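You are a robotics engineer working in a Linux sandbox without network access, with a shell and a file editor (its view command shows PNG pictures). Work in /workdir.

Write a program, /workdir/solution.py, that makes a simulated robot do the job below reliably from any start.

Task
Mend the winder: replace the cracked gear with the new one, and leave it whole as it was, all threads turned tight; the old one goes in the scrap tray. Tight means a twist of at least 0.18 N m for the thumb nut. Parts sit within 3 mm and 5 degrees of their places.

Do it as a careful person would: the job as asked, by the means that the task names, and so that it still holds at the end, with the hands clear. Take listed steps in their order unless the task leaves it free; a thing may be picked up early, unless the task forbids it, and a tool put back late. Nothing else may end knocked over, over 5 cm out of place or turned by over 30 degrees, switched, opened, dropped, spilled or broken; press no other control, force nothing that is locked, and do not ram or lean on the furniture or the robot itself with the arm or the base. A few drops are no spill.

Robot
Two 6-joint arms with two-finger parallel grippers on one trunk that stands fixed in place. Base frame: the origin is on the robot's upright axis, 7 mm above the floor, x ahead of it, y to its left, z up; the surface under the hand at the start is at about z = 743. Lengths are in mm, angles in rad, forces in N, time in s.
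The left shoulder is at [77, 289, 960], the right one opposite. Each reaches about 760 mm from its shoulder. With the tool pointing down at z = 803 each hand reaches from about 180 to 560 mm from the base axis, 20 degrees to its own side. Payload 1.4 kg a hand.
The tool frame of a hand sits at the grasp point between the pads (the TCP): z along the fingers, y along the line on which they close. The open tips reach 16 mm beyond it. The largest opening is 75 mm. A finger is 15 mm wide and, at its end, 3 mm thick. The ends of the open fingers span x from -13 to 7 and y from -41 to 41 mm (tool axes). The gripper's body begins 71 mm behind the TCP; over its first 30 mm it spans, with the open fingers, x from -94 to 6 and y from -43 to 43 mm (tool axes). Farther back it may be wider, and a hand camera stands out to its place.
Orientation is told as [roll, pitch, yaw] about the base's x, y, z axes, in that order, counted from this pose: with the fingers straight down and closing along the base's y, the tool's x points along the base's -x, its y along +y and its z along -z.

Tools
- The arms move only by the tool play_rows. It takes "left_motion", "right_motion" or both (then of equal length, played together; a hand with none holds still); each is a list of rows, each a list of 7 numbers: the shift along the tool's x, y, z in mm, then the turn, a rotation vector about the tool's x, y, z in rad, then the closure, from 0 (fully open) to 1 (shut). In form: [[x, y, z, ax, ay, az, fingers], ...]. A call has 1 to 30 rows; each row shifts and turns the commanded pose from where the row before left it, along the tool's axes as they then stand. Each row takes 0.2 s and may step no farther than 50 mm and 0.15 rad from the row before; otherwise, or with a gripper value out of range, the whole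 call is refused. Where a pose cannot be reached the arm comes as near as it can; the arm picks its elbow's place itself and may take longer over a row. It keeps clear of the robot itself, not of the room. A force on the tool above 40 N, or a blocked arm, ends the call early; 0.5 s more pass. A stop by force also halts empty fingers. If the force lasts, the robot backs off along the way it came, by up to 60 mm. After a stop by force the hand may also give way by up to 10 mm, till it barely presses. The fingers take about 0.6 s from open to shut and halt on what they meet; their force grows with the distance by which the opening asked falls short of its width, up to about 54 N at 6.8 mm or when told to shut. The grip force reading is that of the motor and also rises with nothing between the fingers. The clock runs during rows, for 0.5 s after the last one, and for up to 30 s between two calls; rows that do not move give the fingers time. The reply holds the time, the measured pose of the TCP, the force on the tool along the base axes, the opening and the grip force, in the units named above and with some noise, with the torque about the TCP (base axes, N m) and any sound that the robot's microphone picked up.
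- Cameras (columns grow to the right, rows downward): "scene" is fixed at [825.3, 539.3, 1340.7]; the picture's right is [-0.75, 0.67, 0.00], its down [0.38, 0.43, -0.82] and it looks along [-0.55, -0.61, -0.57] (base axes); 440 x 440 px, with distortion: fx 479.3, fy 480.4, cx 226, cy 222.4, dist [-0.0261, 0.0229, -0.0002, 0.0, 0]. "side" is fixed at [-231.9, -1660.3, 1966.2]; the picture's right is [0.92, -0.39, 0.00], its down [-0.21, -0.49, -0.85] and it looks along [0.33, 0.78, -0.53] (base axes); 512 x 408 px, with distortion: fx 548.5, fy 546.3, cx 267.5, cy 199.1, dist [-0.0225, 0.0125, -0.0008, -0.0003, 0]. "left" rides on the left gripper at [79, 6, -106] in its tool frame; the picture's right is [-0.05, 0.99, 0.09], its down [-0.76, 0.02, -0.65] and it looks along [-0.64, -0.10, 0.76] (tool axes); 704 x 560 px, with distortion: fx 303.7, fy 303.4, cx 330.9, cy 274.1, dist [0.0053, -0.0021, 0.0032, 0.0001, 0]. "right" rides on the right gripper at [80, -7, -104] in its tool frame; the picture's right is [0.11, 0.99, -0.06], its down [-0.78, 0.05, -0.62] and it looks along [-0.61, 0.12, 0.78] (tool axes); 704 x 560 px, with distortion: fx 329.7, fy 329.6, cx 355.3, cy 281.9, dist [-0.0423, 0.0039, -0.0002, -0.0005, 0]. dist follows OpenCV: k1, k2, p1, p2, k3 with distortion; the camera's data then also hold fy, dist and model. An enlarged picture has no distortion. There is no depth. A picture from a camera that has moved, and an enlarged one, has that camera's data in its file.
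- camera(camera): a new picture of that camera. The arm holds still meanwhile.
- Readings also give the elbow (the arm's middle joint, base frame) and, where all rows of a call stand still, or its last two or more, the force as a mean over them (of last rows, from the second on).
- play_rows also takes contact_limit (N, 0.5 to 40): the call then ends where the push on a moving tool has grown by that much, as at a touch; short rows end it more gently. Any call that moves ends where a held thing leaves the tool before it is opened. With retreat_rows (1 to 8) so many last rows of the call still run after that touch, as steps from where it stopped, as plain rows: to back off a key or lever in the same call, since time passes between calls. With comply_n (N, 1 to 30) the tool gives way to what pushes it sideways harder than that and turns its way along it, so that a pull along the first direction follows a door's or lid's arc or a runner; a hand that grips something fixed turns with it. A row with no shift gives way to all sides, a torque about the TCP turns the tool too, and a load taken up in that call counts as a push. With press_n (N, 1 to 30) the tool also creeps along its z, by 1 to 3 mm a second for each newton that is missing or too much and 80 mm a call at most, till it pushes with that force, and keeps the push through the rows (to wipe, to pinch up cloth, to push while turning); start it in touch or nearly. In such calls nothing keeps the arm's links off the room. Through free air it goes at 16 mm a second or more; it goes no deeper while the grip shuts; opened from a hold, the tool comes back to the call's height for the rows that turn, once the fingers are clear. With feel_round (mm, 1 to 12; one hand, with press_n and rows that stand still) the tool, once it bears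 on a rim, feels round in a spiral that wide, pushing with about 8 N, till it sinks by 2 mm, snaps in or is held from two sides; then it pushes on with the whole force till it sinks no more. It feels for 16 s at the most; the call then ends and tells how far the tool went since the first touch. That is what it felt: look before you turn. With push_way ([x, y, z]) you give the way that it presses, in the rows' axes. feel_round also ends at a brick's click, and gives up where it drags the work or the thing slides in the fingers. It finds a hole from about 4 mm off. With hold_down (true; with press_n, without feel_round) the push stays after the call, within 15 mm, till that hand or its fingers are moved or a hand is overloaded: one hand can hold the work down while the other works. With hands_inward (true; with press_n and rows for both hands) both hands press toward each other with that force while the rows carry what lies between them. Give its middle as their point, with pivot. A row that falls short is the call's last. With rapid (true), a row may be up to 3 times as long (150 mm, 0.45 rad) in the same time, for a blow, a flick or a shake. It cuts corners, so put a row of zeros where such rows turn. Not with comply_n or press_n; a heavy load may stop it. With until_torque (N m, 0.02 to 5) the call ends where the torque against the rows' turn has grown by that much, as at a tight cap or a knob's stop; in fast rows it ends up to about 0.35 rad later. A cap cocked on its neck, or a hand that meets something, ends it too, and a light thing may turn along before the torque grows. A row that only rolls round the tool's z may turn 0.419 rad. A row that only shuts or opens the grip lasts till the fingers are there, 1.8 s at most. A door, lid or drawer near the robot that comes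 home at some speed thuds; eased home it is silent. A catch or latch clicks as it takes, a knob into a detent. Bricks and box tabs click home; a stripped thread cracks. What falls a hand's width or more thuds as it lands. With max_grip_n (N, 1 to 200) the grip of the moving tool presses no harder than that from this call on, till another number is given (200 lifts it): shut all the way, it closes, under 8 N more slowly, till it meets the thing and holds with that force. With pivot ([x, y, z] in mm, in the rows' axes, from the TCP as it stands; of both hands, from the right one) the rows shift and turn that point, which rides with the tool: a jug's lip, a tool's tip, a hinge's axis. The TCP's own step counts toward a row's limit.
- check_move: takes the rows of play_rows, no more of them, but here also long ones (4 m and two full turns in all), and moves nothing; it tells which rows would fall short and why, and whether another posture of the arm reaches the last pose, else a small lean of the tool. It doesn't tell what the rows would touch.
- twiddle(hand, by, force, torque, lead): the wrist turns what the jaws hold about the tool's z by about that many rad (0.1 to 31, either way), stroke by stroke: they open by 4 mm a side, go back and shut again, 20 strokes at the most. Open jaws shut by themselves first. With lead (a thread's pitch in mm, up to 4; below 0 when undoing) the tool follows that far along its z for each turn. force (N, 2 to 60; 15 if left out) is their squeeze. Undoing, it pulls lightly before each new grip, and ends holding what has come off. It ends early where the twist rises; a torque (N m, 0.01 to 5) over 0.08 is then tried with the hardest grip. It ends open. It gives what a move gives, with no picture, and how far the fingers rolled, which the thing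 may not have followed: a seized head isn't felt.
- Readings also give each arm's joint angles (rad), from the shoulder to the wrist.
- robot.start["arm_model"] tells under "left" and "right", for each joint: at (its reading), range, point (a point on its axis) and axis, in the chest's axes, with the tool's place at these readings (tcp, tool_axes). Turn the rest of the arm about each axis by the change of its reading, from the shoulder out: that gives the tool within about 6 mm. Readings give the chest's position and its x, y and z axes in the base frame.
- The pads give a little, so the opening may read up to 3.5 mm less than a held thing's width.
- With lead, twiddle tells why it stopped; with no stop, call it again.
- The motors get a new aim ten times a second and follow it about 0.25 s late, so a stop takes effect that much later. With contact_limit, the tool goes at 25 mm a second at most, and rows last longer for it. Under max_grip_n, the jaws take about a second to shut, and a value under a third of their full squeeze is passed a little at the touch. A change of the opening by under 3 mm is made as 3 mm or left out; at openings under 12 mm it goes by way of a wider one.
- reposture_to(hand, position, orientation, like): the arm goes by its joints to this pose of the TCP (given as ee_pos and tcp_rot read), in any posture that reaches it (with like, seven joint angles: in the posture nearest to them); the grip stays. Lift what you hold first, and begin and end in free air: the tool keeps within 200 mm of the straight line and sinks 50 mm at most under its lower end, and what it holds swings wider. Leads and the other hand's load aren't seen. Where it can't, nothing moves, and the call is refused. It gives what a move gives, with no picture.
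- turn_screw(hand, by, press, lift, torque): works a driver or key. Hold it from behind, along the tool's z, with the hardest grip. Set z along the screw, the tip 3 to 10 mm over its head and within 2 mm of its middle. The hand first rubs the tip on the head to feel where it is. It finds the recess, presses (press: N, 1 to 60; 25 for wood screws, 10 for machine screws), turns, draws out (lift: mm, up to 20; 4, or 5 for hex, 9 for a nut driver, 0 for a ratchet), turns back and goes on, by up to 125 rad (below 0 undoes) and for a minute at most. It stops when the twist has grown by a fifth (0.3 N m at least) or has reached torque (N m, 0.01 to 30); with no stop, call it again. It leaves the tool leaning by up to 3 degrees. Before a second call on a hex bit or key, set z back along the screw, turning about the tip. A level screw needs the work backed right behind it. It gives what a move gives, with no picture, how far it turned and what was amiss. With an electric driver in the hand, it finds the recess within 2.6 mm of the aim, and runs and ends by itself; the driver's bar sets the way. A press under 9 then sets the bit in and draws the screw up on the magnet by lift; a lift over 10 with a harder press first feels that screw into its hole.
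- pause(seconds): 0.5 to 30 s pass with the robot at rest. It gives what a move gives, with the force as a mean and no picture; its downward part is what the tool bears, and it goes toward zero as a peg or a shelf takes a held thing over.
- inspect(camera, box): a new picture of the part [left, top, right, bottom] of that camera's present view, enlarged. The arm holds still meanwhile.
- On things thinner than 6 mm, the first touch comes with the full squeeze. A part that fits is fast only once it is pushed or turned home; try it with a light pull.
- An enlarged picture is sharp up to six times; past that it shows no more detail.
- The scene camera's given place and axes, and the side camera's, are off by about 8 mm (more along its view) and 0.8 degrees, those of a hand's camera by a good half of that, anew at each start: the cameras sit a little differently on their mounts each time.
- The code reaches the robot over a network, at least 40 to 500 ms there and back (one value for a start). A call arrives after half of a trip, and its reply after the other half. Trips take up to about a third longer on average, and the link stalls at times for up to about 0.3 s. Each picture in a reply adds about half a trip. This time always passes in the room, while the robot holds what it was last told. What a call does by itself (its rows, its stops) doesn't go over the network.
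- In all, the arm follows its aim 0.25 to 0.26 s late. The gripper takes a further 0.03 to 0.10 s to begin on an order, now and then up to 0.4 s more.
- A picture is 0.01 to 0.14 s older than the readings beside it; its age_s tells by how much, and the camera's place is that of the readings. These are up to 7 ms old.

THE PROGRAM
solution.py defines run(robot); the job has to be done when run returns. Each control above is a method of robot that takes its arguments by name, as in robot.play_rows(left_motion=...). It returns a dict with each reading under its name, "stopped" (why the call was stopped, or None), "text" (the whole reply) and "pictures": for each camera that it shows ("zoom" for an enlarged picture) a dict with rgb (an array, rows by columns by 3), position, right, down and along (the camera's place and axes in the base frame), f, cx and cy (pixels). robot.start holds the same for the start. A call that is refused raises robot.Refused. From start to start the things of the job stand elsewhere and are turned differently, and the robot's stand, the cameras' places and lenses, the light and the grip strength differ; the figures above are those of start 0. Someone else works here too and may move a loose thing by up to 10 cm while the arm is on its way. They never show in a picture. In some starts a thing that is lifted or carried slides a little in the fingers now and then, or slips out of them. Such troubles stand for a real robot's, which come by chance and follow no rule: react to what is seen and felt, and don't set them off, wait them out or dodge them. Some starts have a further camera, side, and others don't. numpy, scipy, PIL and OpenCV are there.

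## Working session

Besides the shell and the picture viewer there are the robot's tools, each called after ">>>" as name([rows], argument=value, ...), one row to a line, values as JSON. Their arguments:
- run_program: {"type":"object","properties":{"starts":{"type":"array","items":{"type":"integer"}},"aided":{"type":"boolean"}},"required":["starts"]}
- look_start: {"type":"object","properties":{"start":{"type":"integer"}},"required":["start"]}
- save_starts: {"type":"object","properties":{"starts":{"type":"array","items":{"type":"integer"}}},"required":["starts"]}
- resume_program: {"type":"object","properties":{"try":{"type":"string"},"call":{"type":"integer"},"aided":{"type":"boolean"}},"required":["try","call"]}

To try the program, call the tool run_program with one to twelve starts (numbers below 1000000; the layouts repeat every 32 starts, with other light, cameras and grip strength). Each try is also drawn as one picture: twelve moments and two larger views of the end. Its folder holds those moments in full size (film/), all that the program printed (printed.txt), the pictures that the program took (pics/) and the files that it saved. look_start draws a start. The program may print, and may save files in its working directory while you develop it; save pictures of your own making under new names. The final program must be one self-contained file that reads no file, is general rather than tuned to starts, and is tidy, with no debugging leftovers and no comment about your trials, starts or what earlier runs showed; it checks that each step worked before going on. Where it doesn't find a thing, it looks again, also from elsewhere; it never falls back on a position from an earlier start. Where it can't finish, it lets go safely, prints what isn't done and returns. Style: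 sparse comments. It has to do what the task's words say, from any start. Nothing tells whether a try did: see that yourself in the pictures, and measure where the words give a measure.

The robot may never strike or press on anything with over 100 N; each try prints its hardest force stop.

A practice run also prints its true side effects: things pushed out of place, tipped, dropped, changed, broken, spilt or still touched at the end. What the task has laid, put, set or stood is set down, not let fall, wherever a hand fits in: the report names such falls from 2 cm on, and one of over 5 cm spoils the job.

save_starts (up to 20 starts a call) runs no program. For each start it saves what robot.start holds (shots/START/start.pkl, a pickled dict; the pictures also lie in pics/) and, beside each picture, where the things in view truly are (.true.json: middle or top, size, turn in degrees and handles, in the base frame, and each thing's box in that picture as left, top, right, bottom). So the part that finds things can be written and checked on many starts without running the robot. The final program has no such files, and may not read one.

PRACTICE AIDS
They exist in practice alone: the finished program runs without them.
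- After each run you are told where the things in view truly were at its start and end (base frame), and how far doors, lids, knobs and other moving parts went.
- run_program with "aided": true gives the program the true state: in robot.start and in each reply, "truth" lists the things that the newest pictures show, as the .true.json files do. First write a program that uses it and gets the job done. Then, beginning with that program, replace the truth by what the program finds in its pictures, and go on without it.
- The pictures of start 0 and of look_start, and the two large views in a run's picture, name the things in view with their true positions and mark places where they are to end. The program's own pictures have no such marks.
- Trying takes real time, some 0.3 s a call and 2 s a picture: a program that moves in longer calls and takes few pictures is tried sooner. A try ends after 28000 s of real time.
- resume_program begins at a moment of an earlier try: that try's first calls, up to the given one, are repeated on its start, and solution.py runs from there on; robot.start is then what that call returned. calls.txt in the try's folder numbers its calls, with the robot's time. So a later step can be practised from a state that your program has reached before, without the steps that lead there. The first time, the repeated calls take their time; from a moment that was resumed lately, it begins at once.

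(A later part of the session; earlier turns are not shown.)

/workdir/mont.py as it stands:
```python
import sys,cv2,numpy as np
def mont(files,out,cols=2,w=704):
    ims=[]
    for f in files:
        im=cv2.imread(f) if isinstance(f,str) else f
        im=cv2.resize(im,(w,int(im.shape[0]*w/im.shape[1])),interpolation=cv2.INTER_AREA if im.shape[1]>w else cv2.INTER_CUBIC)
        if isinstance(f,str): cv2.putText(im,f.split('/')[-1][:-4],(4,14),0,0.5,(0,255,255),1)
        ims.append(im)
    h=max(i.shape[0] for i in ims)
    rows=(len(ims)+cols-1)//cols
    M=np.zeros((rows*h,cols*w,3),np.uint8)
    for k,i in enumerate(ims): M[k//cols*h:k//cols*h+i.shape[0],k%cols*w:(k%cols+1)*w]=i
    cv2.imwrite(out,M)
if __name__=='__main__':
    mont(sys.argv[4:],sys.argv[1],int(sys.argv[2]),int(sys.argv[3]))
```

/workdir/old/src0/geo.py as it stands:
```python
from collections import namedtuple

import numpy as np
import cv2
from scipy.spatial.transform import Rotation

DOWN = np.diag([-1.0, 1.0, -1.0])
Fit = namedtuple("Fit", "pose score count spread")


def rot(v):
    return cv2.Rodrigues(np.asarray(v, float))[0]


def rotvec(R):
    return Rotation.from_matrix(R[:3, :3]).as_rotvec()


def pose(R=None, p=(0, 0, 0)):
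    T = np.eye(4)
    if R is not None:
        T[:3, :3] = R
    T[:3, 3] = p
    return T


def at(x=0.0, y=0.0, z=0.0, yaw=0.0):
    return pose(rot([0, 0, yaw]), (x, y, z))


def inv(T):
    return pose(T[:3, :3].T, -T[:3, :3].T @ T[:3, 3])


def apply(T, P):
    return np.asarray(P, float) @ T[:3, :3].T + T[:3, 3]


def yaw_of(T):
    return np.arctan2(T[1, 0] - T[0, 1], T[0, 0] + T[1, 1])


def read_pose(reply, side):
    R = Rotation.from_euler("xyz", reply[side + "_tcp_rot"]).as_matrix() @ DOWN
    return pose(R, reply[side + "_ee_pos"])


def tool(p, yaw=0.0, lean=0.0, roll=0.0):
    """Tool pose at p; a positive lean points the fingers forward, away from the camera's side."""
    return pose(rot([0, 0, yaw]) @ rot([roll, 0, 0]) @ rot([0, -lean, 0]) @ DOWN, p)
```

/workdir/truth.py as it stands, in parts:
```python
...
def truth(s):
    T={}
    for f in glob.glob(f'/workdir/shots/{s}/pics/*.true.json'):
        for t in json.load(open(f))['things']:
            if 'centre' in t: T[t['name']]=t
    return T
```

```bash
cd /workdir && ls && wc -l src/* && cat src/geo.py src/kin.py
```

```text
ba.py
cal.pkl
dev.py
exp
f1.pkl
f2.pkl
fm.py
lib.py
mont.py
old
p1.pkl
p2.pkl
pics
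pm.py
py
runs
shots
solution.py
src
start0
truth.py
   69 src/geo.py
   60 src/kin.py
   77 src/mesh.py
   59 src/shapes.py
  175 src/view.py
  440 total
from itertools import accumulate

import numpy as np
import cv2
from scipy.linalg import block_diag
from scipy.spatial.transform import Rotation

DOWN = np.diag([-1.0, 1.0, -1.0])


def rot(v):
    return cv2.Rodrigues(np.asarray(v, float))[0]


def rotvec(R):
    return Rotation.from_matrix(R[:3, :3]).as_rotvec()


def pose(R=None, p=(0, 0, 0)):
    T = np.eye(4)
    if R is not None:
        T[:3, :3] = R
    T[:3, 3] = p
    return T


def at(x=0.0, y=0.0, z=0.0, yaw=0.0):
    return pose(rot([0, 0, yaw]), (x, y, z))


def inv(T):
    return pose(T[:3, :3].T, -T[:3, :3].T @ T[:3, 3])


def apply(T, P):
    return np.asarray(P, float) @ T[:3, :3].T + T[:3, 3]


def yaw_of(T):
    return np.arctan2(T[1, 0] - T[0, 1], T[0, 0] + T[1, 1])


def tilt_of(T):
    return np.arccos(np.clip(T[2, 2], -1, 1))


def wrap(angle, period=2 * np.pi):
    return (angle + period / 2) % period - period / 2


def gap(A, B):
    """Shift and turn, in the outer axes, that take B to A."""
    return np.r_[A[:3, 3] - B[:3, 3], rotvec(A[:3, :3] @ B[:3, :3].T)]


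def nudge(T, step, about=None):
    about = T[:3, 3] if about is None else about
    R = rot(step[3:])
    return pose(R, about - R @ about + step[:3]) @ T


def read_pose(reply, side):
    R = Rotation.from_euler("xyz", reply[side + "_tcp_rot"]).as_matrix() @ DOWN
    return pose(R, reply[side + "_ee_pos"])


def tool(p, yaw=0.0, lean=0.0, roll=0.0):
    """Tool pose at p; a positive lean points the fingers forward, away from the camera's side."""
    return pose(rot([0, 0, yaw]) @ rot([roll, 0, 0]) @ rot([0, -lean, 0]) @ DOWN, p)


class Chain:
    """One arm: swing, three bends in an upright plane, wrist roll and spin."""

    def __init__(self, start, side):
        m = start["arm_model"][side]
        used = [i for i, a in enumerate(m["axis"]) if np.any(a)]
        chest = pose(np.array(start["chest axes"]).T, start["chest position"])
        points = apply(chest, np.array(m["point"])[used])
        axes = unit(np.array(m["axis"])[used] @ chest[:3, :3].T)
        self.foot = np.r_[points[0, :2], points[1, 2]]
        swing = np.arctan2(-axes[1, 0], axes[1, 1])
        plane = inv(at(*self.foot, swing))
        points, axes = apply(plane, points), axes @ plane[:3, :3].T
        tcp = plane @ chest @ pose(rot(rotvec(np.array(m["tool_axes"]).T)), m["tcp"])
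        along = np.linalg.lstsq(np.c_[axes[4], -axes[5]], points[5] - points[4], rcond=None)[0]
        wrist = points[4] + along[0] * axes[4]
        pitch, roll, spin = self.wrist_angles(tcp[:3, :3])
        self.shoulder = points[1, 0]
        self.upper, self.fore = np.linalg.norm(np.diff(points[1:4], axis=0), axis=1)
        self.drop = rot([0, -pitch, 0]) @ (wrist - points[3]) * [1, 0, 1]
        self.wrist = apply(inv(tcp), wrist)
        self.tip = pose(DOWN) @ pose(p=-self.wrist)
        signs = np.sign([axes[0, 2], *axes[1:4, 1], axes[4] @ rot([0, pitch, 0])[:, 0], -axes[5] @ tcp[:3, 2]])
        spans = np.array(m["range"])[used] - np.array(m["at"])[used, None]
        self.low, self.high = np.sort(self.solve(inv(plane) @ tcp)[:, None] + signs[:, None] * spans).T
        self.low[2] = max(self.low[2], 0.2)

    @staticmethod
    def wrist_angles(R):
        R = R @ DOWN
        return np.arctan2(R[0, 2], R[2, 2]), np.arcsin(np.clip(-R[1, 2], -1, 1)), np.arctan2(R[1, 0], R[1, 1])

    def frames(self, q):
        links = [at(*self.foot, q[0]), pose(rot([0, q[1], 0]), (self.shoulder, 0, 0)),
                 pose(rot([0, q[2], 0]), (self.upper, 0, 0)), pose(rot([0, q[3], 0]), (self.fore, 0, 0)),
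                 pose(rot([q[4], 0, 0]), self.drop), at(yaw=q[5]), self.tip]
        return list(accumulate(links, np.matmul))

    def forward(self, q):
        return self.frames(q)[-1]

    def jacobian(self, q):
        *joints, tip = self.frames(q)
        axes = np.array([T[:3, k] for T, k in zip(joints, (2, 1, 1, 1, 0, 2))])
        return np.c_[np.cross(axes, [tip[:3, 3] - T[:3, 3] for T in joints]), axes].T

    def solve(self, goal):
        """Joint angles for a tool pose; out of reach, the elbow comes out straight."""
        w = apply(goal, self.wrist) - self.foot
        swing = np.arctan2(w[1], w[0])
        pitch, roll, spin = self.wrist_angles(rot([0, 0, -swing]) @ goal[:3, :3])
        x, _, z = np.array([np.hypot(w[0], w[1]) - self.shoulder, 0, w[2]]) - rot([0, pitch, 0]) @ self.drop
        bend = np.arccos(np.clip((x * x + z * z - self.upper ** 2 - self.fore ** 2) / (2 * self.upper * self.fore), -1, 1))
        lift = np.arctan2(-z, x) - np.arctan2(self.fore * np.sin(bend), self.upper + self.fore * np.cos(bend))
        return np.array([swing, lift, bend, pitch - lift - bend, roll, spin])

    def room(self, q):
        return min((q - self.low).min(), (self.high - q).min())
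```

```bash
cd /workdir && cat src/mesh.py src/view.py src/shapes.py lib.py
```

```text
def unit(v):
    return v / np.maximum(np.linalg.norm(v, axis=-1, keepdims=True), 1e-9)


class Solid:
    """A stack of level outlines, kept as edges (ends and both face normals) and triangles."""

    def __init__(self, *levels, tone=0, drawn=True):
        R = np.array([np.c_[o, np.full(len(o), float(z))] for o, z in levels])
        nxt = np.roll(R, -1, 1)
        up = np.tile([0.0, 0, 1], (1, R.shape[1], 1))
        side = unit(np.cross(nxt[1:] - R[:-1], R[1:] - nxt[:-1]))
        N = np.concatenate([-up if len(R) > 1 else up, side, up])
        level = np.stack([R, nxt, N[:-1], N[1:]], 2)
        rising = np.stack([R[:-1], R[1:], np.roll(side, 1, 1), side], 2)
        self.edges = np.concatenate([level, rising]).reshape(-1, 4, 3)
        self.sharp = (np.sum(self.edges[:, 2] * self.edges[:, 3], 1) < 0.8) | (len(R) == 1)
        mid = np.broadcast_to(R.mean(1, keepdims=True), R.shape)
        faces = [(R[:-1], nxt[:-1], nxt[1:]), (R[:-1], nxt[1:], R[1:])]
        if len(R) > 1:
            faces += [(mid[:1], nxt[:1], R[:1]), (mid[-1:], R[-1:], nxt[-1:])]
        self.faces = np.concatenate([np.stack(f, 2) for f in faces]).reshape(-1, 3, 3)
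        self.low, self.high = R.min((0, 1)), R.max((0, 1))
        self.tone, self.drawn = tone, drawn

    def hides(self, eye, P):
        rays = P - eye
        with np.errstate(divide="ignore", invalid="ignore"):
            t0, t1 = (self.low - eye) / rays, (self.high - eye) / rays
        near = np.minimum(t0, t1).max(1) < np.minimum(np.maximum(t0, t1).min(1), 1)
        if not near.any() or not len(self.faces):
            return np.zeros(len(P), bool)
        F = self.faces - eye
        normals = np.cross(F, np.roll(F, -1, 1))
        volume = np.sum(normals[:, 0] * F[:, 2], 1)
        front = volume < -1e-6
        k = (normals[front] / volume[front, None, None]) @ rays[near].T
        near[near] = ((k.min(1) >= 0) & (k.sum(1) > 1.001)).any(0)
        return near


def circle(r, x=0.0, y=0.0, n=40):
    a = np.arange(n) * 2 * np.pi / n
    return np.c_[x + r * np.cos(a), y + r * np.sin(a)]


def rect(x0, x1, y0, y1):
    return np.array([[x0, y0], [x1, y0], [x1, y1], [x0, y1]], float)


def square(h):
    return rect(-h, h, -h, h)


def rounded(hx, hy, r, n=5):
    a = np.linspace(0, np.pi / 2, n)
    corners = [(1, 1), (-1, 1), (-1, -1), (1, -1)]
    return np.concatenate([np.c_[sx * (hx - r) + r * np.cos(a + k * np.pi / 2),
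                                 sy * (hy - r) + r * np.sin(a + k * np.pi / 2)]
                           for k, (sx, sy) in enumerate(corners)])


def toothed(count, flank, phase=0.0):
    """Gear outline from one flank, given as (radius, half width) from root to tip."""
    r, half = np.array(flank, float).T
    a = (np.r_[-half / r, (half / r)[::-1]] + (np.arange(count)[:, None] + phase) * 2 * np.pi / count).ravel()
    return np.tile(np.r_[r, r[::-1]], count)[:, None] * np.c_[np.cos(a), np.sin(a)]


def lathe(*profile, x=0.0, y=0.0, **kind):
    return Solid(*[(circle(r, x, y), z) for r, z in profile], **kind)


def prism(outline, z0, z1, **kind):
    return Solid((outline, z0), (outline, z1), **kind)


class View:
    """One picture, free of distortion. Poses given to it are in the camera's frame."""

    def __init__(self, pic):
        rgb = np.ascontiguousarray(pic["rgb"], dtype=np.uint8)
        self.f, self.c = float(pic["f"]), np.array([pic["cx"], pic["cy"]], float)
        if pic.get("dist") is not None:
            K = np.array([[self.f, 0, self.c[0]], [0, pic["fy"], self.c[1]], [0, 0, 1]])
            plain = K.copy()
            plain[1, 1] = self.f
            maps = cv2.initUndistortRectifyMap(K, np.array(pic["dist"], float), None, plain, rgb.shape[1::-1], cv2.CV_32F)
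            rgb = cv2.remap(rgb, *maps, cv2.INTER_LINEAR, borderMode=cv2.BORDER_REPLICATE)
        self.rgb = rgb
        self.size = np.array(rgb.shape[1::-1])
        self.smooth = cv2.GaussianBlur(rgb.astype(np.float32), (0, 0), 0.9)
        axes = np.array([pic["right"], pic["down"], pic["along"]], float).T
        self.pose = pose(rot(rotvec(axes)), pic["position"])
        self.maps = {}

    def project(self, P):
        return self.f * P[..., :2] / np.maximum(P[..., 2:], 1.0) + self.c

    def colours(self, uv):
        uv = np.asarray(uv, np.float32)
        return cv2.remap(self.smooth, uv[..., 0], uv[..., 1], cv2.INTER_LINEAR, borderMode=cv2.BORDER_REPLICATE)

    def outline(self, shape, T, others=(), count=500, border=3):
        """Points on the visible edges of a shape: place, direction, outward side and contrast's sign."""
        eye = inv(T)[:3, 3]
        drawn = [s for s in shape if s.drawn]
        E = np.concatenate([s.edges for s in drawn])
        facing = np.einsum("ijk,ik->ij", E[:, 2:], eye - E[:, 0]) > 0
        rim = facing[:, 0] != facing[:, 1]
        tone = np.concatenate([np.full(len(s.edges), s.tone) for s in drawn]) * rim
        sharp = np.concatenate([s.sharp for s in drawn])
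        ends = apply(T, E[:, :2])
        index = np.flatnonzero((rim | sharp & facing.any(1)) & (ends[..., 2].min(1) > 15))
        if not len(index):
            return np.zeros((0, 12))
        uv = self.project(ends[index])
        length = np.minimum(np.linalg.norm(uv[:, 1] - uv[:, 0], axis=1), 4000)
        total = np.cumsum(length)
        s = np.arange(1.0, total[-1], max(2.0, total[-1] / (12 * count)))
        k = np.searchsorted(total, s)
        part, k = 1 - (total[k] - s) / length[k], index[k]
        P = E[k, 0] + part[:, None] * (E[k, 1] - E[k, 0])
        rows = np.c_[P, unit(E[k, 1] - E[k, 0]), unit(E[k, 2] + E[k, 3]), tone[k], k, part]
        uv = self.project(apply(T, P))
        rows = rows[np.all((uv > border) & (uv < self.size - 1 - border), 1)]
        rows = rows[np.unique(np.linspace(0, len(rows) - 1, min(len(rows), 2 * count)).astype(int))]
        for solids, S in [*others, (shape, T)]:
            D = inv(S) @ T
            origin, Q = apply(D, eye), apply(D, rows[:, :3])
            seen = np.ones(len(rows), bool)
            for solid in solids:
                seen[seen] = ~solid.hides(origin, Q[seen])
            rows = rows[seen]
        return rows

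    def normals(self, rows, T):
        P = apply(T, rows[:, :3])
        uv = self.project(P)
        t = unit(self.project(P + 0.1 * rows[:, 3:6] @ T[:3, :3].T) - uv)
        n = np.c_[-t[:, 1], t[:, 0]]
        out = self.project(P + 0.1 * rows[:, 6:9] @ T[:3, :3].T) - uv
        return uv, n * np.where(np.sum(n * out, 1) < 0, -1, 1)[:, None]

    def crossings(self, uv, n, tone, reach):
        """The strongest picture edges along each normal: offsets in pixels and weights."""
        s = np.arange(-reach - 2, reach + 3)
        t = np.c_[n[:, 1], -n[:, 0]]
        lines = [self.colours((uv + d * t)[:, None] + s[None, :, None] * n[:, None]) for d in (-2, 0, 2)]
        line = sum(lines) / 3
        slope = (line[:, 2:] - line[:, :-2]) / 2
        g = np.linalg.norm(slope, axis=2)
        askew = np.linalg.norm(lines[2] - lines[0], axis=2)[:, 2:-2] / 4
        a, b, c = g[:, :-2], g[:, 1:-1], g[:, 2:]
        peak = (b >= a) & (b > c) & (b > 1.8 * askew)
        offset = s[2:-2] + 0.5 * (a - c) / np.minimum(a - 2 * b + c, -1e-6) * peak
        faint = 1.5 + 0.02 * line[:, 2:-2].mean(2)
        weight = peak * b ** 2 / (b ** 2 + faint ** 2) * (b > 0.5 * faint)
        weight *= np.where(tone[:, None] * slope[:, 1:-1].sum(2) > 0, 0.2, 1)
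        best = np.argsort(-weight, 1)[:, :5]
        return np.take_along_axis(offset, best, 1), np.take_along_axis(weight, best, 1)

    def edge_maps(self, scale):
        """Nearness to picture edges, for twelve directions, at a coarser scale."""
        if scale not in self.maps:
            small = cv2.resize(self.smooth, None, fx=1 / scale, fy=1 / scale, interpolation=cv2.INTER_AREA)
            gx, gy = cv2.Scharr(small, -1, 1, 0) / 32, cv2.Scharr(small, -1, 0, 1) / 32
            xx, yy, xy = (gx * gx).sum(2), (gy * gy).sum(2), (gx * gy).sum(2)
            angle, g = 0.5 * np.arctan2(2 * xy, xx - yy), np.hypot(xx - yy, 2 * xy)
            strength = g / (g + (2.5 + 0.03 * small.mean(2)) ** 2 + 0.5 * cv2.dilate(g, np.ones((3, 3))))
            maps = []
            for k in range(12):
                m = cv2.GaussianBlur(1.5 * strength * np.cos(angle - k * np.pi / 12) ** 12, (0, 0), 0.8)
                maps.append((m - 0.7 * cv2.blur(m, (11, 11))).astype(np.float32))
            self.maps[scale] = np.array(maps)
        return self.maps[scale]

    def slide(self, shape, T, reach, others=(), scale=3, count=150):
        """Best match of a shape shifted across the picture by up to reach pixels: score and pose."""
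        rows = self.outline(shape, T, others, count, border=-reach // 2)
        if len(rows) < 12:
            return 0.0, T
        maps = self.edge_maps(scale)
        uv, n = self.normals(rows, T)
        bins = np.round(np.arctan2(n[:, 1], n[:, 0]) * 12 / np.pi).astype(int) % 12
        r = int(np.ceil(reach / scale))
        votes = np.zeros((2 * r + 1, 2 * r + 1), np.float32)
        for k, (u, v) in zip(bins, np.round((uv + 0.5) / scale - 0.5).astype(int) - r):
            patch = maps[k, max(v, 0):max(v + 2 * r + 1, 0), max(u, 0):max(u + 2 * r + 1, 0)]
            votes[max(-v, 0):, max(-u, 0):][:patch.shape[0], :patch.shape[1]] += patch
        v, u = np.unravel_index(votes.argmax(), votes.shape)
        a = apply(T, rows[:, :3].mean(0))
        b = np.r_[(self.project(a) + scale * np.array([u - r, v - r]) - self.c) / self.f, 1]
        return float(votes.max() / len(rows)), pose(p=b * a[2] - a) @ T


class Guess:
    """A shape's pose in the camera's frame, to be refined. Slack is its spread about the prior."""

    def __init__(self, shape, T, slack, held=False, prior=None, about=(0, 0, 0)):
        self.shape, self.pose, self.slack, self.held = shape, T, np.array(slack, float), held
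        self.prior = T if prior is None else prior
        self.about = pose(p=about)
        self.score, self.count = 0.0, 0

    def offset(self):
        return gap(self.pose @ self.about, self.prior @ self.about)


def refine(views, guesses, axes, hiders=(), sway=None, pivot=np.zeros(3), reaches=(12, 6, 3), count=300):
    """Fits the guesses to the pictures' edges. Slacks count along the given axes; sway is the slack of
    the camera itself, about the pivot. Returns how the scene moved in the camera's frame, and how surely."""
    n = 6 * len(guesses)
    turn = np.kron(np.eye(2), axes)
    slacks = [g.slack for g in guesses] + [np.full(6, 1e-5) if sway is None else sway]
    stiff = block_diag(*[turn @ np.diag(1 / np.square(s)) @ turn.T for s in slacks])
    scene = np.eye(4)
    for reach in reaches:
        found = []
        for view in views:
            for i, g in enumerate(guesses):
                rows = view.outline(g.shape, g.pose, [*hiders, *[(o.shape, o.pose) for o in guesses if o is not g]], count)
                if len(rows) > 3:
                    uv, normal = view.normals(rows, g.pose)
                    found.append((view, i, rows[:, :3], uv, normal, *view.crossings(uv, normal, rows[:, 9], reach)))
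        for width in np.geomspace(reach / 2, reach / 4, 5):
            H = stiff.copy()
            b = -stiff @ np.concatenate([g.offset() for g in guesses] + [gap(scene @ pose(p=pivot), pose(p=pivot))])
            matches = [[] for _ in guesses]
            for view, i, P, uv, normal, offset, weight in found:
                g = guesses[i]
                Q = apply(g.pose, P)
                r = offset - np.sum((view.project(Q) - uv) * normal, 1)[:, None]
                w = weight ** 2 * np.exp(-0.5 * (r / width) ** 2)
                w /= (w.sum(1, keepdims=True) + 0.2) * (3 * width) ** 2
                d = view.f / Q[:, 2:] * np.c_[normal, -np.sum(normal * Q[:, :2], 1) / Q[:, 2]]
                J = np.c_[d, np.cross(Q - (g.pose @ g.about)[:3, 3], d), np.c_[d, np.cross(Q - pivot, d)] * (not g.held)]
                k = np.r_[6 * i:6 * i + 6, n:n + 6]
                H[np.ix_(k, k)] += J.T @ (J * w.sum(1)[:, None])
                b[k] += J.T @ (w * r).sum(1)
                matches[i].extend((weight * np.exp(-0.5 * (r / 1.3) ** 2)).max(1))
            step = np.linalg.solve(H, b)
            shift = nudge(np.eye(4), step[n:], pivot)
            scene = shift @ scene
            for g, own, match in zip(guesses, step[:n].reshape(-1, 6), matches):
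                g.pose = nudge(g.pose, own, (g.pose @ g.about)[:3, 3])
                g.score, g.count = float(np.mean(match)) if match else 0.0, len(match)
                if not g.held:
                    g.pose, g.prior = shift @ g.pose, shift @ g.prior
    return scene, np.sqrt(np.diag(turn.T @ np.linalg.inv(H)[n:, n:] @ turn))


WHEEL_X, GEAR_X, STUD_X, PIN_X = -27.0, 55.0, -102.0, 104.0
SMALL_FLANK = [(17.2, 2.6), (21.0, 2.0), (23.7, 0.8)]


def drive_hub():
    return [lathe((10.5, 10), (10.5, 21.8)), Solid((square(6.9), 21.8), (square(6.9), 31.7), (square(5.95), 33)),
            lathe((4.25, 33))]


def base_shape():
    plate = Solid((rounded(120, 68, 15.5), 3), (rounded(120, 68, 15.5), 16), (rounded(118, 66, 13.5), 18))
    pillars = [lathe((8.5, 18), (8.5, 33), x=x) for x in (STUD_X, PIN_X)]
    washers = [lathe((8, 18), (8, 20), x=GEAR_X)]
    axles = [lathe((3.9, 20), (3.9, 50.5), (2.9, 52), x=x) for x in (WHEEL_X, GEAR_X)]
    pin = lathe((4.6, 33), (4.6, 41.5), (3.3, 44.6), x=PIN_X)
    stud = lathe((3.9, 33), (3.9, 50), (3, 51), x=STUD_X)
    return [plate, *pillars, *washers, *axles, pin, stud, lathe((1.4, 18), (1.4, 78), x=106, y=54)]


def wheel_shape():
    return [prism(toothed(40, [(56.3, 2.65), (60.0, 2.08), (62.8, 0.9)]), 0, 10), *drive_hub()]


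def gear_shape():
    return [prism(toothed(14, SMALL_FLANK, 0.5), 0, 10), *drive_hub()]


def bridge_shape():
    holes = [lathe((r, 8), x=x) for x, r in ((WHEEL_X, 11.2), (GEAR_X, 11.2), (STUD_X, 4.6), (PIN_X, 5.3))]
    return [prism(rect(-116, 116, -19, 19), 0, 8), *holes]


def cone_shape():
    return [lathe((28.1, 0), (28.1, 4)), lathe((22, 4), (17.6, 84), (16.1, 87.2)), Solid((rect(-16, 16, -0.8, 0.8), 87.4))]


def crank_shape():
    return [lathe((15, 0), (15, 12), (14, 13), tone=-1), prism(rect(-7, 7, -41.7, 29), 3.5, 11.7, tone=-1),
            lathe((12, 4), (12, 17), (9, 20), y=29, tone=-1), Solid((square(7.35), 13)),
            lathe((6, 12), (8, 19.7), (8, 36), (5.5, 40), y=-34)]


def nut_shape():
    return [lathe((8.8, 0), (8.8, 5), tone=-1), lathe((13.2, 5), (13.2, 20), tone=-1), lathe((4.2, 20))]


def tray_shape():
    return [prism(rounded(65, 50, 12), 1, 27), Solid((rounded(62, 47, 9), 27.5))]


def finger_shape(opening):
    levels = [(-61, -89, 3.7, 29.3), (-36, -55, 2.2, 17.7), (-11.6, -30.8, 0.75, 7.8), (16, -7.2, 0.1, 2.95)]
    fingers = [Solid(*[(rect(back, 5.1, *sorted(s * (opening / 2 + np.array([inner, outer])))), z)
                       for z, back, inner, outer in levels], tone=-1) for s in (1, -1)]
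    for finger in fingers:
        finger.sharp[:] = False
    return [*fingers, prism(rect(-120, 8, -90, 90), -100, -54, drawn=False)]
import pickle,glob,time,sys,os
for _f in ['geo','kin','mesh','view','shapes','hand','things','sight','plan','job']:
    if os.path.exists(f'/workdir/src/{_f}.py'): exec(compile(open(f'/workdir/src/{_f}.py').read(),f'/workdir/src/{_f}.py','exec'))
from mont import mont
from truth import truth
np.set_printoptions(precision=2, suppress=True, linewidth=200)
def wframe(T):
    b=T['wool winder base']; return at(*b['centre'][:2],b['foot_top_z'][0],np.radians(b['yaw']))
def draw(v,items,others=(),k=1,count=1000):
    im=cv2.resize(v.rgb[...,::-1],None,fx=k,fy=k,interpolation=cv2.INTER_CUBIC).copy()
    cols=[(0,255,0),(255,255,0),(255,0,255),(0,255,255),(255,128,0),(0,128,255)]
    for i,(sh,T) in enumerate(items):
        rows=v.outline(sh,T,[*others,*[o for j,o in enumerate(items) if j!=i]],count)
        for u in (v.project(apply(T,rows[:,:3]))+0.5)*k-0.5:
            cv2.circle(im,(int(round(u[0])),int(round(u[1]))),0 if k<2 else 1,cols[i%6],-1)
    return im
def d6(D): return np.r_[D[:3,3],np.degrees(rotvec(D))]
```

```bash
cd /workdir && cat exp/common.py exp/e4.py truth.py py; ls runs
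```

```text
import pickle
np.set_printoptions(precision=2, suppress=True, linewidth=200)
LOG=open('log.txt','w')
def log(*a): print(*a,file=LOG,flush=True)
def rows_to(A,B,g,step=25,ang=0.1):
    n=max(1,int(np.ceil(max(np.linalg.norm(B[:3,3]-A[:3,3])/step,np.linalg.norm(rotvec(inv(A)@B))/ang))))
    out=[];P=A;w=rotvec(inv(A)@B)
    for i in range(1,n+1):
        Q=pose(A[:3,:3]@rot(w*i/n),A[:3,3]+(B[:3,3]-A[:3,3])*i/n)
        D=inv(P)@Q; out.append([*map(float,D[:3,3]),*map(float,rotvec(D)),g]);P=Q
    return out
SH=[]
class X:
    def __init__(s,robot,side):
        s.robot=robot;s.side=side;s.C=read_pose(robot.start,side);s.r=robot.start;s.g=0
        s.chain=Chain(robot.start,side)
        p=robot.start['pictures'][side]; s.p=p
        s.mount=inv(s.C)@pose(np.array([p['right'],p['down'],p['along']]).T,p['position'])
    def M(s): return read_pose(s.r,s.side)
    def q(s): return np.array(s.r[s.side+'_joint angles'])[s.chain.used]
    def rep(s,tag):
        r=s.r;M=s.M();B=s.C;h=s.side
        log(tag,'t',r['t'],'cmd',B[:3,3],'err',M[:3,3]-B[:3,3],np.degrees(rotvec(M@inv(B))),'F',r[h+'_ft_force'],r[h+'_ft_torque'],'w',r[h+'_width'],r[h+'_finger_force'],r['stopped'])
    def go(s,B,g=None,tag='',step=25,**k):
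        if g is not None: s.g=g
        s.r=s.robot.play_rows(**{s.side+'_motion':rows_to(s.C,B,s.g,step)},**k); s.C=B
        s.rep(tag)
    def path(s,Ts,tag='',**k):
        rows=[]
        for B in Ts:
            D=inv(s.C)@B; rows.append([*map(float,D[:3,3]),*map(float,rotvec(D)),s.g]); s.C=B
        s.r=s.robot.play_rows(**{s.side+'_motion':rows},**k); s.rep(tag)
    def zoom(s,P,rad,tag=''):
        c=apply(inv(s.M()@s.mount),P);p=s.p
        u=p['f']*c[0]/c[2]+p['cx'];v=p['f']*c[1]/c[2]+p['cy'];h=min(279,max(47,p['f']*rad/c[2]));w=h*1.25
        u=np.clip(u,w,704-w);v=np.clip(v,h,560-h)
        r=s.robot.inspect(camera=s.side,box=[int(u-w),int(v-h),int(u+w),int(v+h)])
        SH.append(dict(tag=tag,side=s.side,pic=r['pictures']['zoom'],M=s.M(),C=s.C,q=s.q(),w=s.r[s.side+'_width'],truth=r.get('truth')))
    def full(s,tag=''):
        r=s.robot.camera(camera=s.side)
        SH.append(dict(tag=tag,side=s.side,pic=r['pictures'][s.side],M=s.M(),C=s.C,q=s.q(),w=s.r[s.side+'_width'],truth=r.get('truth')))
def fixzoom(robot,cam,P,rad,tag=''):
    p=robot.start['pictures'][cam];c=np.array([p['right'],p['down'],p['along']])@(np.array(P)-p['position'])
    H,W=p['rgb'].shape[:2]
    u=p['f']*c[0]/c[2]+p['cx'];v=p['f']*c[1]/c[2]+p['cy'];h=min(H/2-1,p['f']*rad/c[2]);w=h*W/H
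    u=np.clip(u,w,W-w);v=np.clip(v,h,H-h)
    r=robot.inspect(camera=cam,box=[int(u-w),int(v-h),int(u+w),int(v+h)])
    SH.append(dict(tag=tag,side=cam,pic=r['pictures']['zoom'],truth=r.get('truth')))
def tr(r): return {t['name']:t for t in r['truth'] if 'centre' in t}
def wframe(T):
    b=T['wool winder base']; return at(*b['centre'][:2],b['foot_top_z'][0],np.radians(b['yaw']))
def save(): pickle.dump(SH,open('shots.pkl','wb'))
def run(robot):
    T=tr(robot.start);W=wframe(T)
    R=X(robot,'right');L=X(robot,'left')
    rng=np.random.default_rng(1)
    L.go(tool([300,330,950],0,0.1))
    G=tool(apply(W,(190,-60,110)),0.3,0.3)
    R.go(tool(apply(W,(190,-60,200)),0.3,0.3));R.go(G);ch=R.chain
    d=np.array([6,22,14,14,19,11])*1e-3
    fk=lambda q:ch.forward(q)[0]
    for mode,n,h in [('joint',2,0),('joint',6,0),('vert',3,15),('vert',6,15),('vert',12,15),('vert',4,8),('dither',0,0)]:
        E=[]
        for i in range(6):
            B=G@pose(rot(rng.normal(size=3)*.005),rng.normal(size=3)*1.5)
            q=ch.solve(B,R.q());up=ch.solve(at(z=15)@B,q)-q
            if i==0: s=-np.sign(up)
            if mode=='joint':
                qs=[q-s*(.012+d)]*3+[q+s*(d-.012*(1-k/n)) for k in range(n+1)]+[q+s*d]*2+[q]
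            elif mode=='vert':
                up=up*h/15;extra=np.maximum(0,.014-abs(up))
                qs=[q+up/2-s*d/2]+[q+up-s*(extra+d)]*3+[q+up+s*(d-extra)]+[q+up+s*d]+[q+up*(1-k/n)+s*d for k in range(1,n+1)]+[q+s*d]*2+[q]
            else:
                qs=[q+s*d*a*(-1)**k for k,a in enumerate(np.linspace(1.7,.9,20))]+[q]*2
            R.path([fk(x) for x in qs])
            E.append(np.r_[(ch.solve(R.M(),q)-q)*1000,R.M()[:3,3]-B[:3,3]])
        log('RES',mode,n,h,s,'mean',np.mean(E,0).round(1),'sd',np.std(E,0).round(1))
    R.go(tool(apply(W,(190,-60,200)),0.3,0.3))
    for A,sy,xs in ((R,-300,(-30,260)),(L,300,(-260,30))):
        A.go(A.C,0.5);A.zoom(apply(A.M(),[0,0,0]),40,'fing');A.go(A.C,0)
        k=0
        while k<14:
            p=apply(W,(rng.uniform(*xs),rng.uniform(-130,10),rng.uniform(185,230)))
            aim=W[:3,3]-p;yaw=np.arctan2(p[1]-sy,p[0]-60)+rng.uniform(-.8,.8)
            B=tool(p,yaw,rng.uniform(0,.55),rng.uniform(-.1,.1))
            c=apply(inv(B@A.mount),W[:3,3]+[0,0,40])
            if abs(c[0]/c[2])>.7 or not -.65<c[1]/c[2]<.1 or A.chain.solve(B,A.q(),.1) is None: continue
            k+=1;A.go(B);A.path([B]*3);A.zoom(apply(W,[0,0,40]),125,'all')
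        for k in range(4):
            name='new gear' if A is R else 'scrap tray';c=np.array(T[name]['centre'])
            yaw=np.arctan2(c[1]-sy,c[0]-60)+[0,.2,-.2,0][k]
            B=tool(c+[0,0,[190,120,80,60][k]]-[30,20,50,70][k]*np.array([np.cos(yaw),np.sin(yaw),0]),yaw,[.3,.2,.35,.5][k])
            A.go(B);A.path([B]*3);A.zoom(c,40 if A is R else 90,name)
        A.go(at(z=130)@A.C);A.go(tool([300,sy*1.1,950],0,0.1))
    save()
import json,glob,numpy as np
def truth(s):
    T={}
    for f in glob.glob(f'/workdir/shots/{s}/pics/*.true.json'):
        for t in json.load(open(f))['things']:
            if 'centre' in t: T[t['name']]=t
    return T
#!/bin/bash
OMP_NUM_THREADS=1 OPENBLAS_NUM_THREADS=1 PYTHONPATH=/workdir:$PYTHONPATH exec python3 "$@"
002_start0
003_start0
004_start0
005_start0
005_start14
006_start0
006_start14
```

View /workdir/start0/pics/000_scene.png

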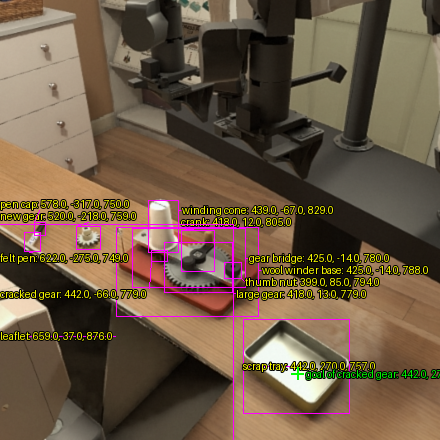

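View /workdir/start0/pics/000_right.png

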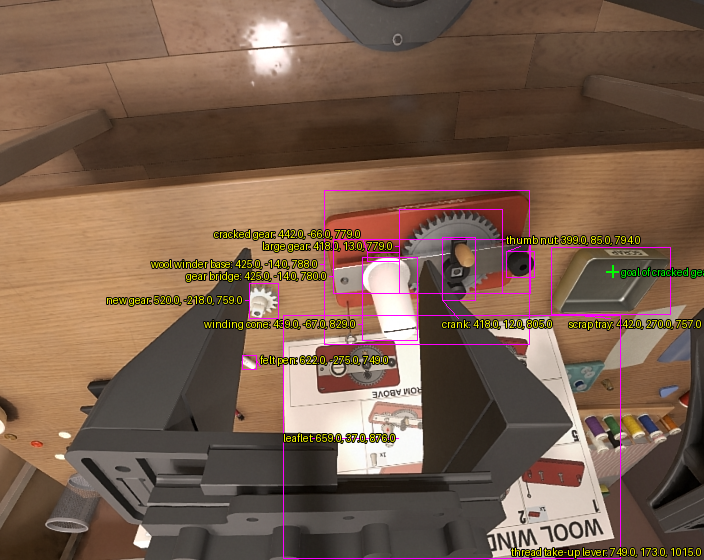

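```bash
cd /workdir && ls pics runs/006_start0 runs/006_start0/pics | head -120; ./py -c "
from truth import truth
import json
for k,v in truth(0).items(): print(json.dumps(v))
"
```

```text
pics:

runs/006_start0:
calls.txt
film
film.png
log.txt
pics
printed.txt
shots.pkl
solution.py

runs/006_start0/pics:
000_left.json
000_left.png
000_right.json
000_right.png
000_scene.json
000_scene.png
000_side.json
000_side.png
069_zoom.json
069_zoom.png
073_zoom.json
073_zoom.png
077_zoom.json
077_zoom.png
080_zoom.json
080_zoom.png
083_zoom.json
083_zoom.png
087_zoom.json
087_zoom.png
090_zoom.json
090_zoom.png
093_zoom.json
093_zoom.png
097_zoom.json
097_zoom.png
100_zoom.json
100_zoom.png
103_zoom.json
103_zoom.png
107_zoom.json
107_zoom.png
110_zoom.json
110_zoom.png
113_zoom.json
113_zoom.png
117_zoom.json
117_zoom.png
120_zoom.json
120_zoom.png
123_zoom.json
123_zoom.png
126_zoom.json
126_zoom.png
130_zoom.json
130_zoom.png
134_zoom.json
134_zoom.png
139_zoom.json
139_zoom.png
142_zoom.json
142_zoom.png
145_zoom.json
145_zoom.png
148_zoom.json
148_zoom.png
152_zoom.json
152_zoom.png
155_zoom.json
155_zoom.png
158_zoom.json
158_zoom.png
161_zoom.json
161_zoom.png
165_zoom.json
165_zoom.png
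168_zoom.json
168_zoom.png
171_zoom.json
171_zoom.png
174_zoom.json
174_zoom.png
178_zoom.json
178_zoom.png
181_zoom.json
181_zoom.png
184_zoom.json
184_zoom.png
187_zoom.json
187_zoom.png
190_zoom.json
190_zoom.png
194_zoom.json
194_zoom.png
{"name": "wool winder base", "centre": [425.0, -14.0, 788.0], "size": [240.0, 136.0, 91.0], "yaw": -75.0, "tilt": 0, "foot_top_z": [743.0, 834.0], "box": [154, 138, 358, 301]}
{"name": "large gear", "centre": [418.0, 13.0, 779.0], "size": [125.0, 125.0, 33.0], "yaw": -75.0, "tilt": 0, "foot_top_z": [763.0, 796.0], "box": [224, 166, 325, 259]}
{"name": "new gear", "centre": [520.0, -218.0, 759.0], "size": [47.0, 47.0, 33.0], "yaw": -104.0, "tilt": 0, "foot_top_z": [743.0, 776.0], "box": [130, 257, 165, 286]}
{"name": "gear bridge", "centre": [425.0, -14.0, 780.0], "size": [232.0, 38.0, 8.0], "yaw": -75.0, "tilt": 0, "foot_top_z": [776.0, 784.0], "box": [168, 188, 347, 256]}
{"name": "crank", "centre": [418.0, 12.0, 805.0], "size": [30.0, 84.0, 40.0], "yaw": -75.0, "tilt": 0, "foot_top_z": [785.0, 825.0], "box": [244, 194, 291, 259]}
{"name": "winding cone", "centre": [439.0, -67.0, 829.0], "size": [56.0, 56.0, 88.0], "yaw": -75.0, "tilt": 0, "foot_top_z": [785.0, 873.0], "box": [170, 221, 237, 296]}
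{"name": "thumb nut", "centre": [399.0, 85.0, 794.0], "size": [28.0, 28.0, 20.0], "yaw": -75.0, "tilt": 0, "foot_top_z": [784.0, 804.0], "box": [317, 200, 343, 227]}
{"name": "cracked gear", "centre": [442.0, -66.0, 779.0], "size": [47.0, 41.0, 33.0], "yaw": -75.0, "tilt": 0, "foot_top_z": [763.0, 796.0], "box": [212, 218, 226, 222]}
{"name": "scrap tray", "centre": [442.0, 270.0, 757.0], "size": [130.0, 100.0, 28.0], "yaw": -85.0, "tilt": 0, "foot_top_z": [743.0, 771.0], "box": [426, 178, 555, 263]}
{"name": "leaflet", "centre": [659.0, 37.0, 876.0], "size": [420.0, 193.0, 265.0], "yaw": -79.0, "tilt": 0, "foot_top_z": [743.0, 1008.0], "box": [165, 271, 486, 523]}
{"name": "pen cap", "centre": [578.0, -317.0, 750.0], "size": [13.0, 14.0, 34.0], "yaw": -46.0, "tilt": 90, "foot_top_z": [742.0, 758.0], "box": [97, 290, 122, 306]}
{"name": "felt pen", "centre": [622.0, -275.0, 749.0], "size": [11.0, 11.0, 122.0], "yaw": -46.0, "tilt": 90, "foot_top_z": [742.0, 756.0], "box": [118, 299, 164, 325]}
{"name": "thread take-up lever", "centre": [749.0, 173.0, 1015.0], "moves": "slides", "axis": [0.0, 0.0, -1.0], "now": 0.0, "shut_open": [0.0, 34.0]}
```

```bash
cd /workdir && ls runs/005_start0/pics/*.png | head -60 | tr '\n' ' '; ./py mont.py /tmp/m.png 3 600 $(ls runs/005_start0/pics/*zoom.png | sed -n '3p;6p;9p;12p;15p;18p')
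```

```text
runs/005_start0/pics/000_left.png runs/005_start0/pics/000_right.png runs/005_start0/pics/000_scene.png runs/005_start0/pics/000_side.png runs/005_start0/pics/006_zoom.png runs/005_start0/pics/008_zoom.png runs/005_start0/pics/010_zoom.png runs/005_start0/pics/013_zoom.png runs/005_start0/pics/015_zoom.png runs/005_start0/pics/017_zoom.png runs/005_start0/pics/019_zoom.png runs/005_start0/pics/022_zoom.png runs/005_start0/pics/024_zoom.png runs/005_start0/pics/026_zoom.png runs/005_start0/pics/028_zoom.png runs/005_start0/pics/031_zoom.png runs/005_start0/pics/033_zoom.png runs/005_start0/pics/035_zoom.png runs/005_start0/pics/037_zoom.png runs/005_start0/pics/040_zoom.png runs/005_start0/pics/042_zoom.png runs/005_start0/pics/044_zoom.png runs/005_start0/pics/046_zoom.png runs/005_start0/pics/049_zoom.png runs/005_start0/pics/051_zoom.png runs/005_start0/pics/053_zoom.png runs/005_start0/pics/055_zoom.png runs/005_start0/pics/058_zoom.png runs/005_start0/pics/061_zoom.png runs/005_start0/pics/066_zoom.png runs/005_start0/pics/071_zoom.png runs/005_start0/pics/076_zoom.png runs/005_start0/pics/081_zoom.png runs/005_start0/pics/086_zoom.png runs/005_start0/pics/091_zoom.png 
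```

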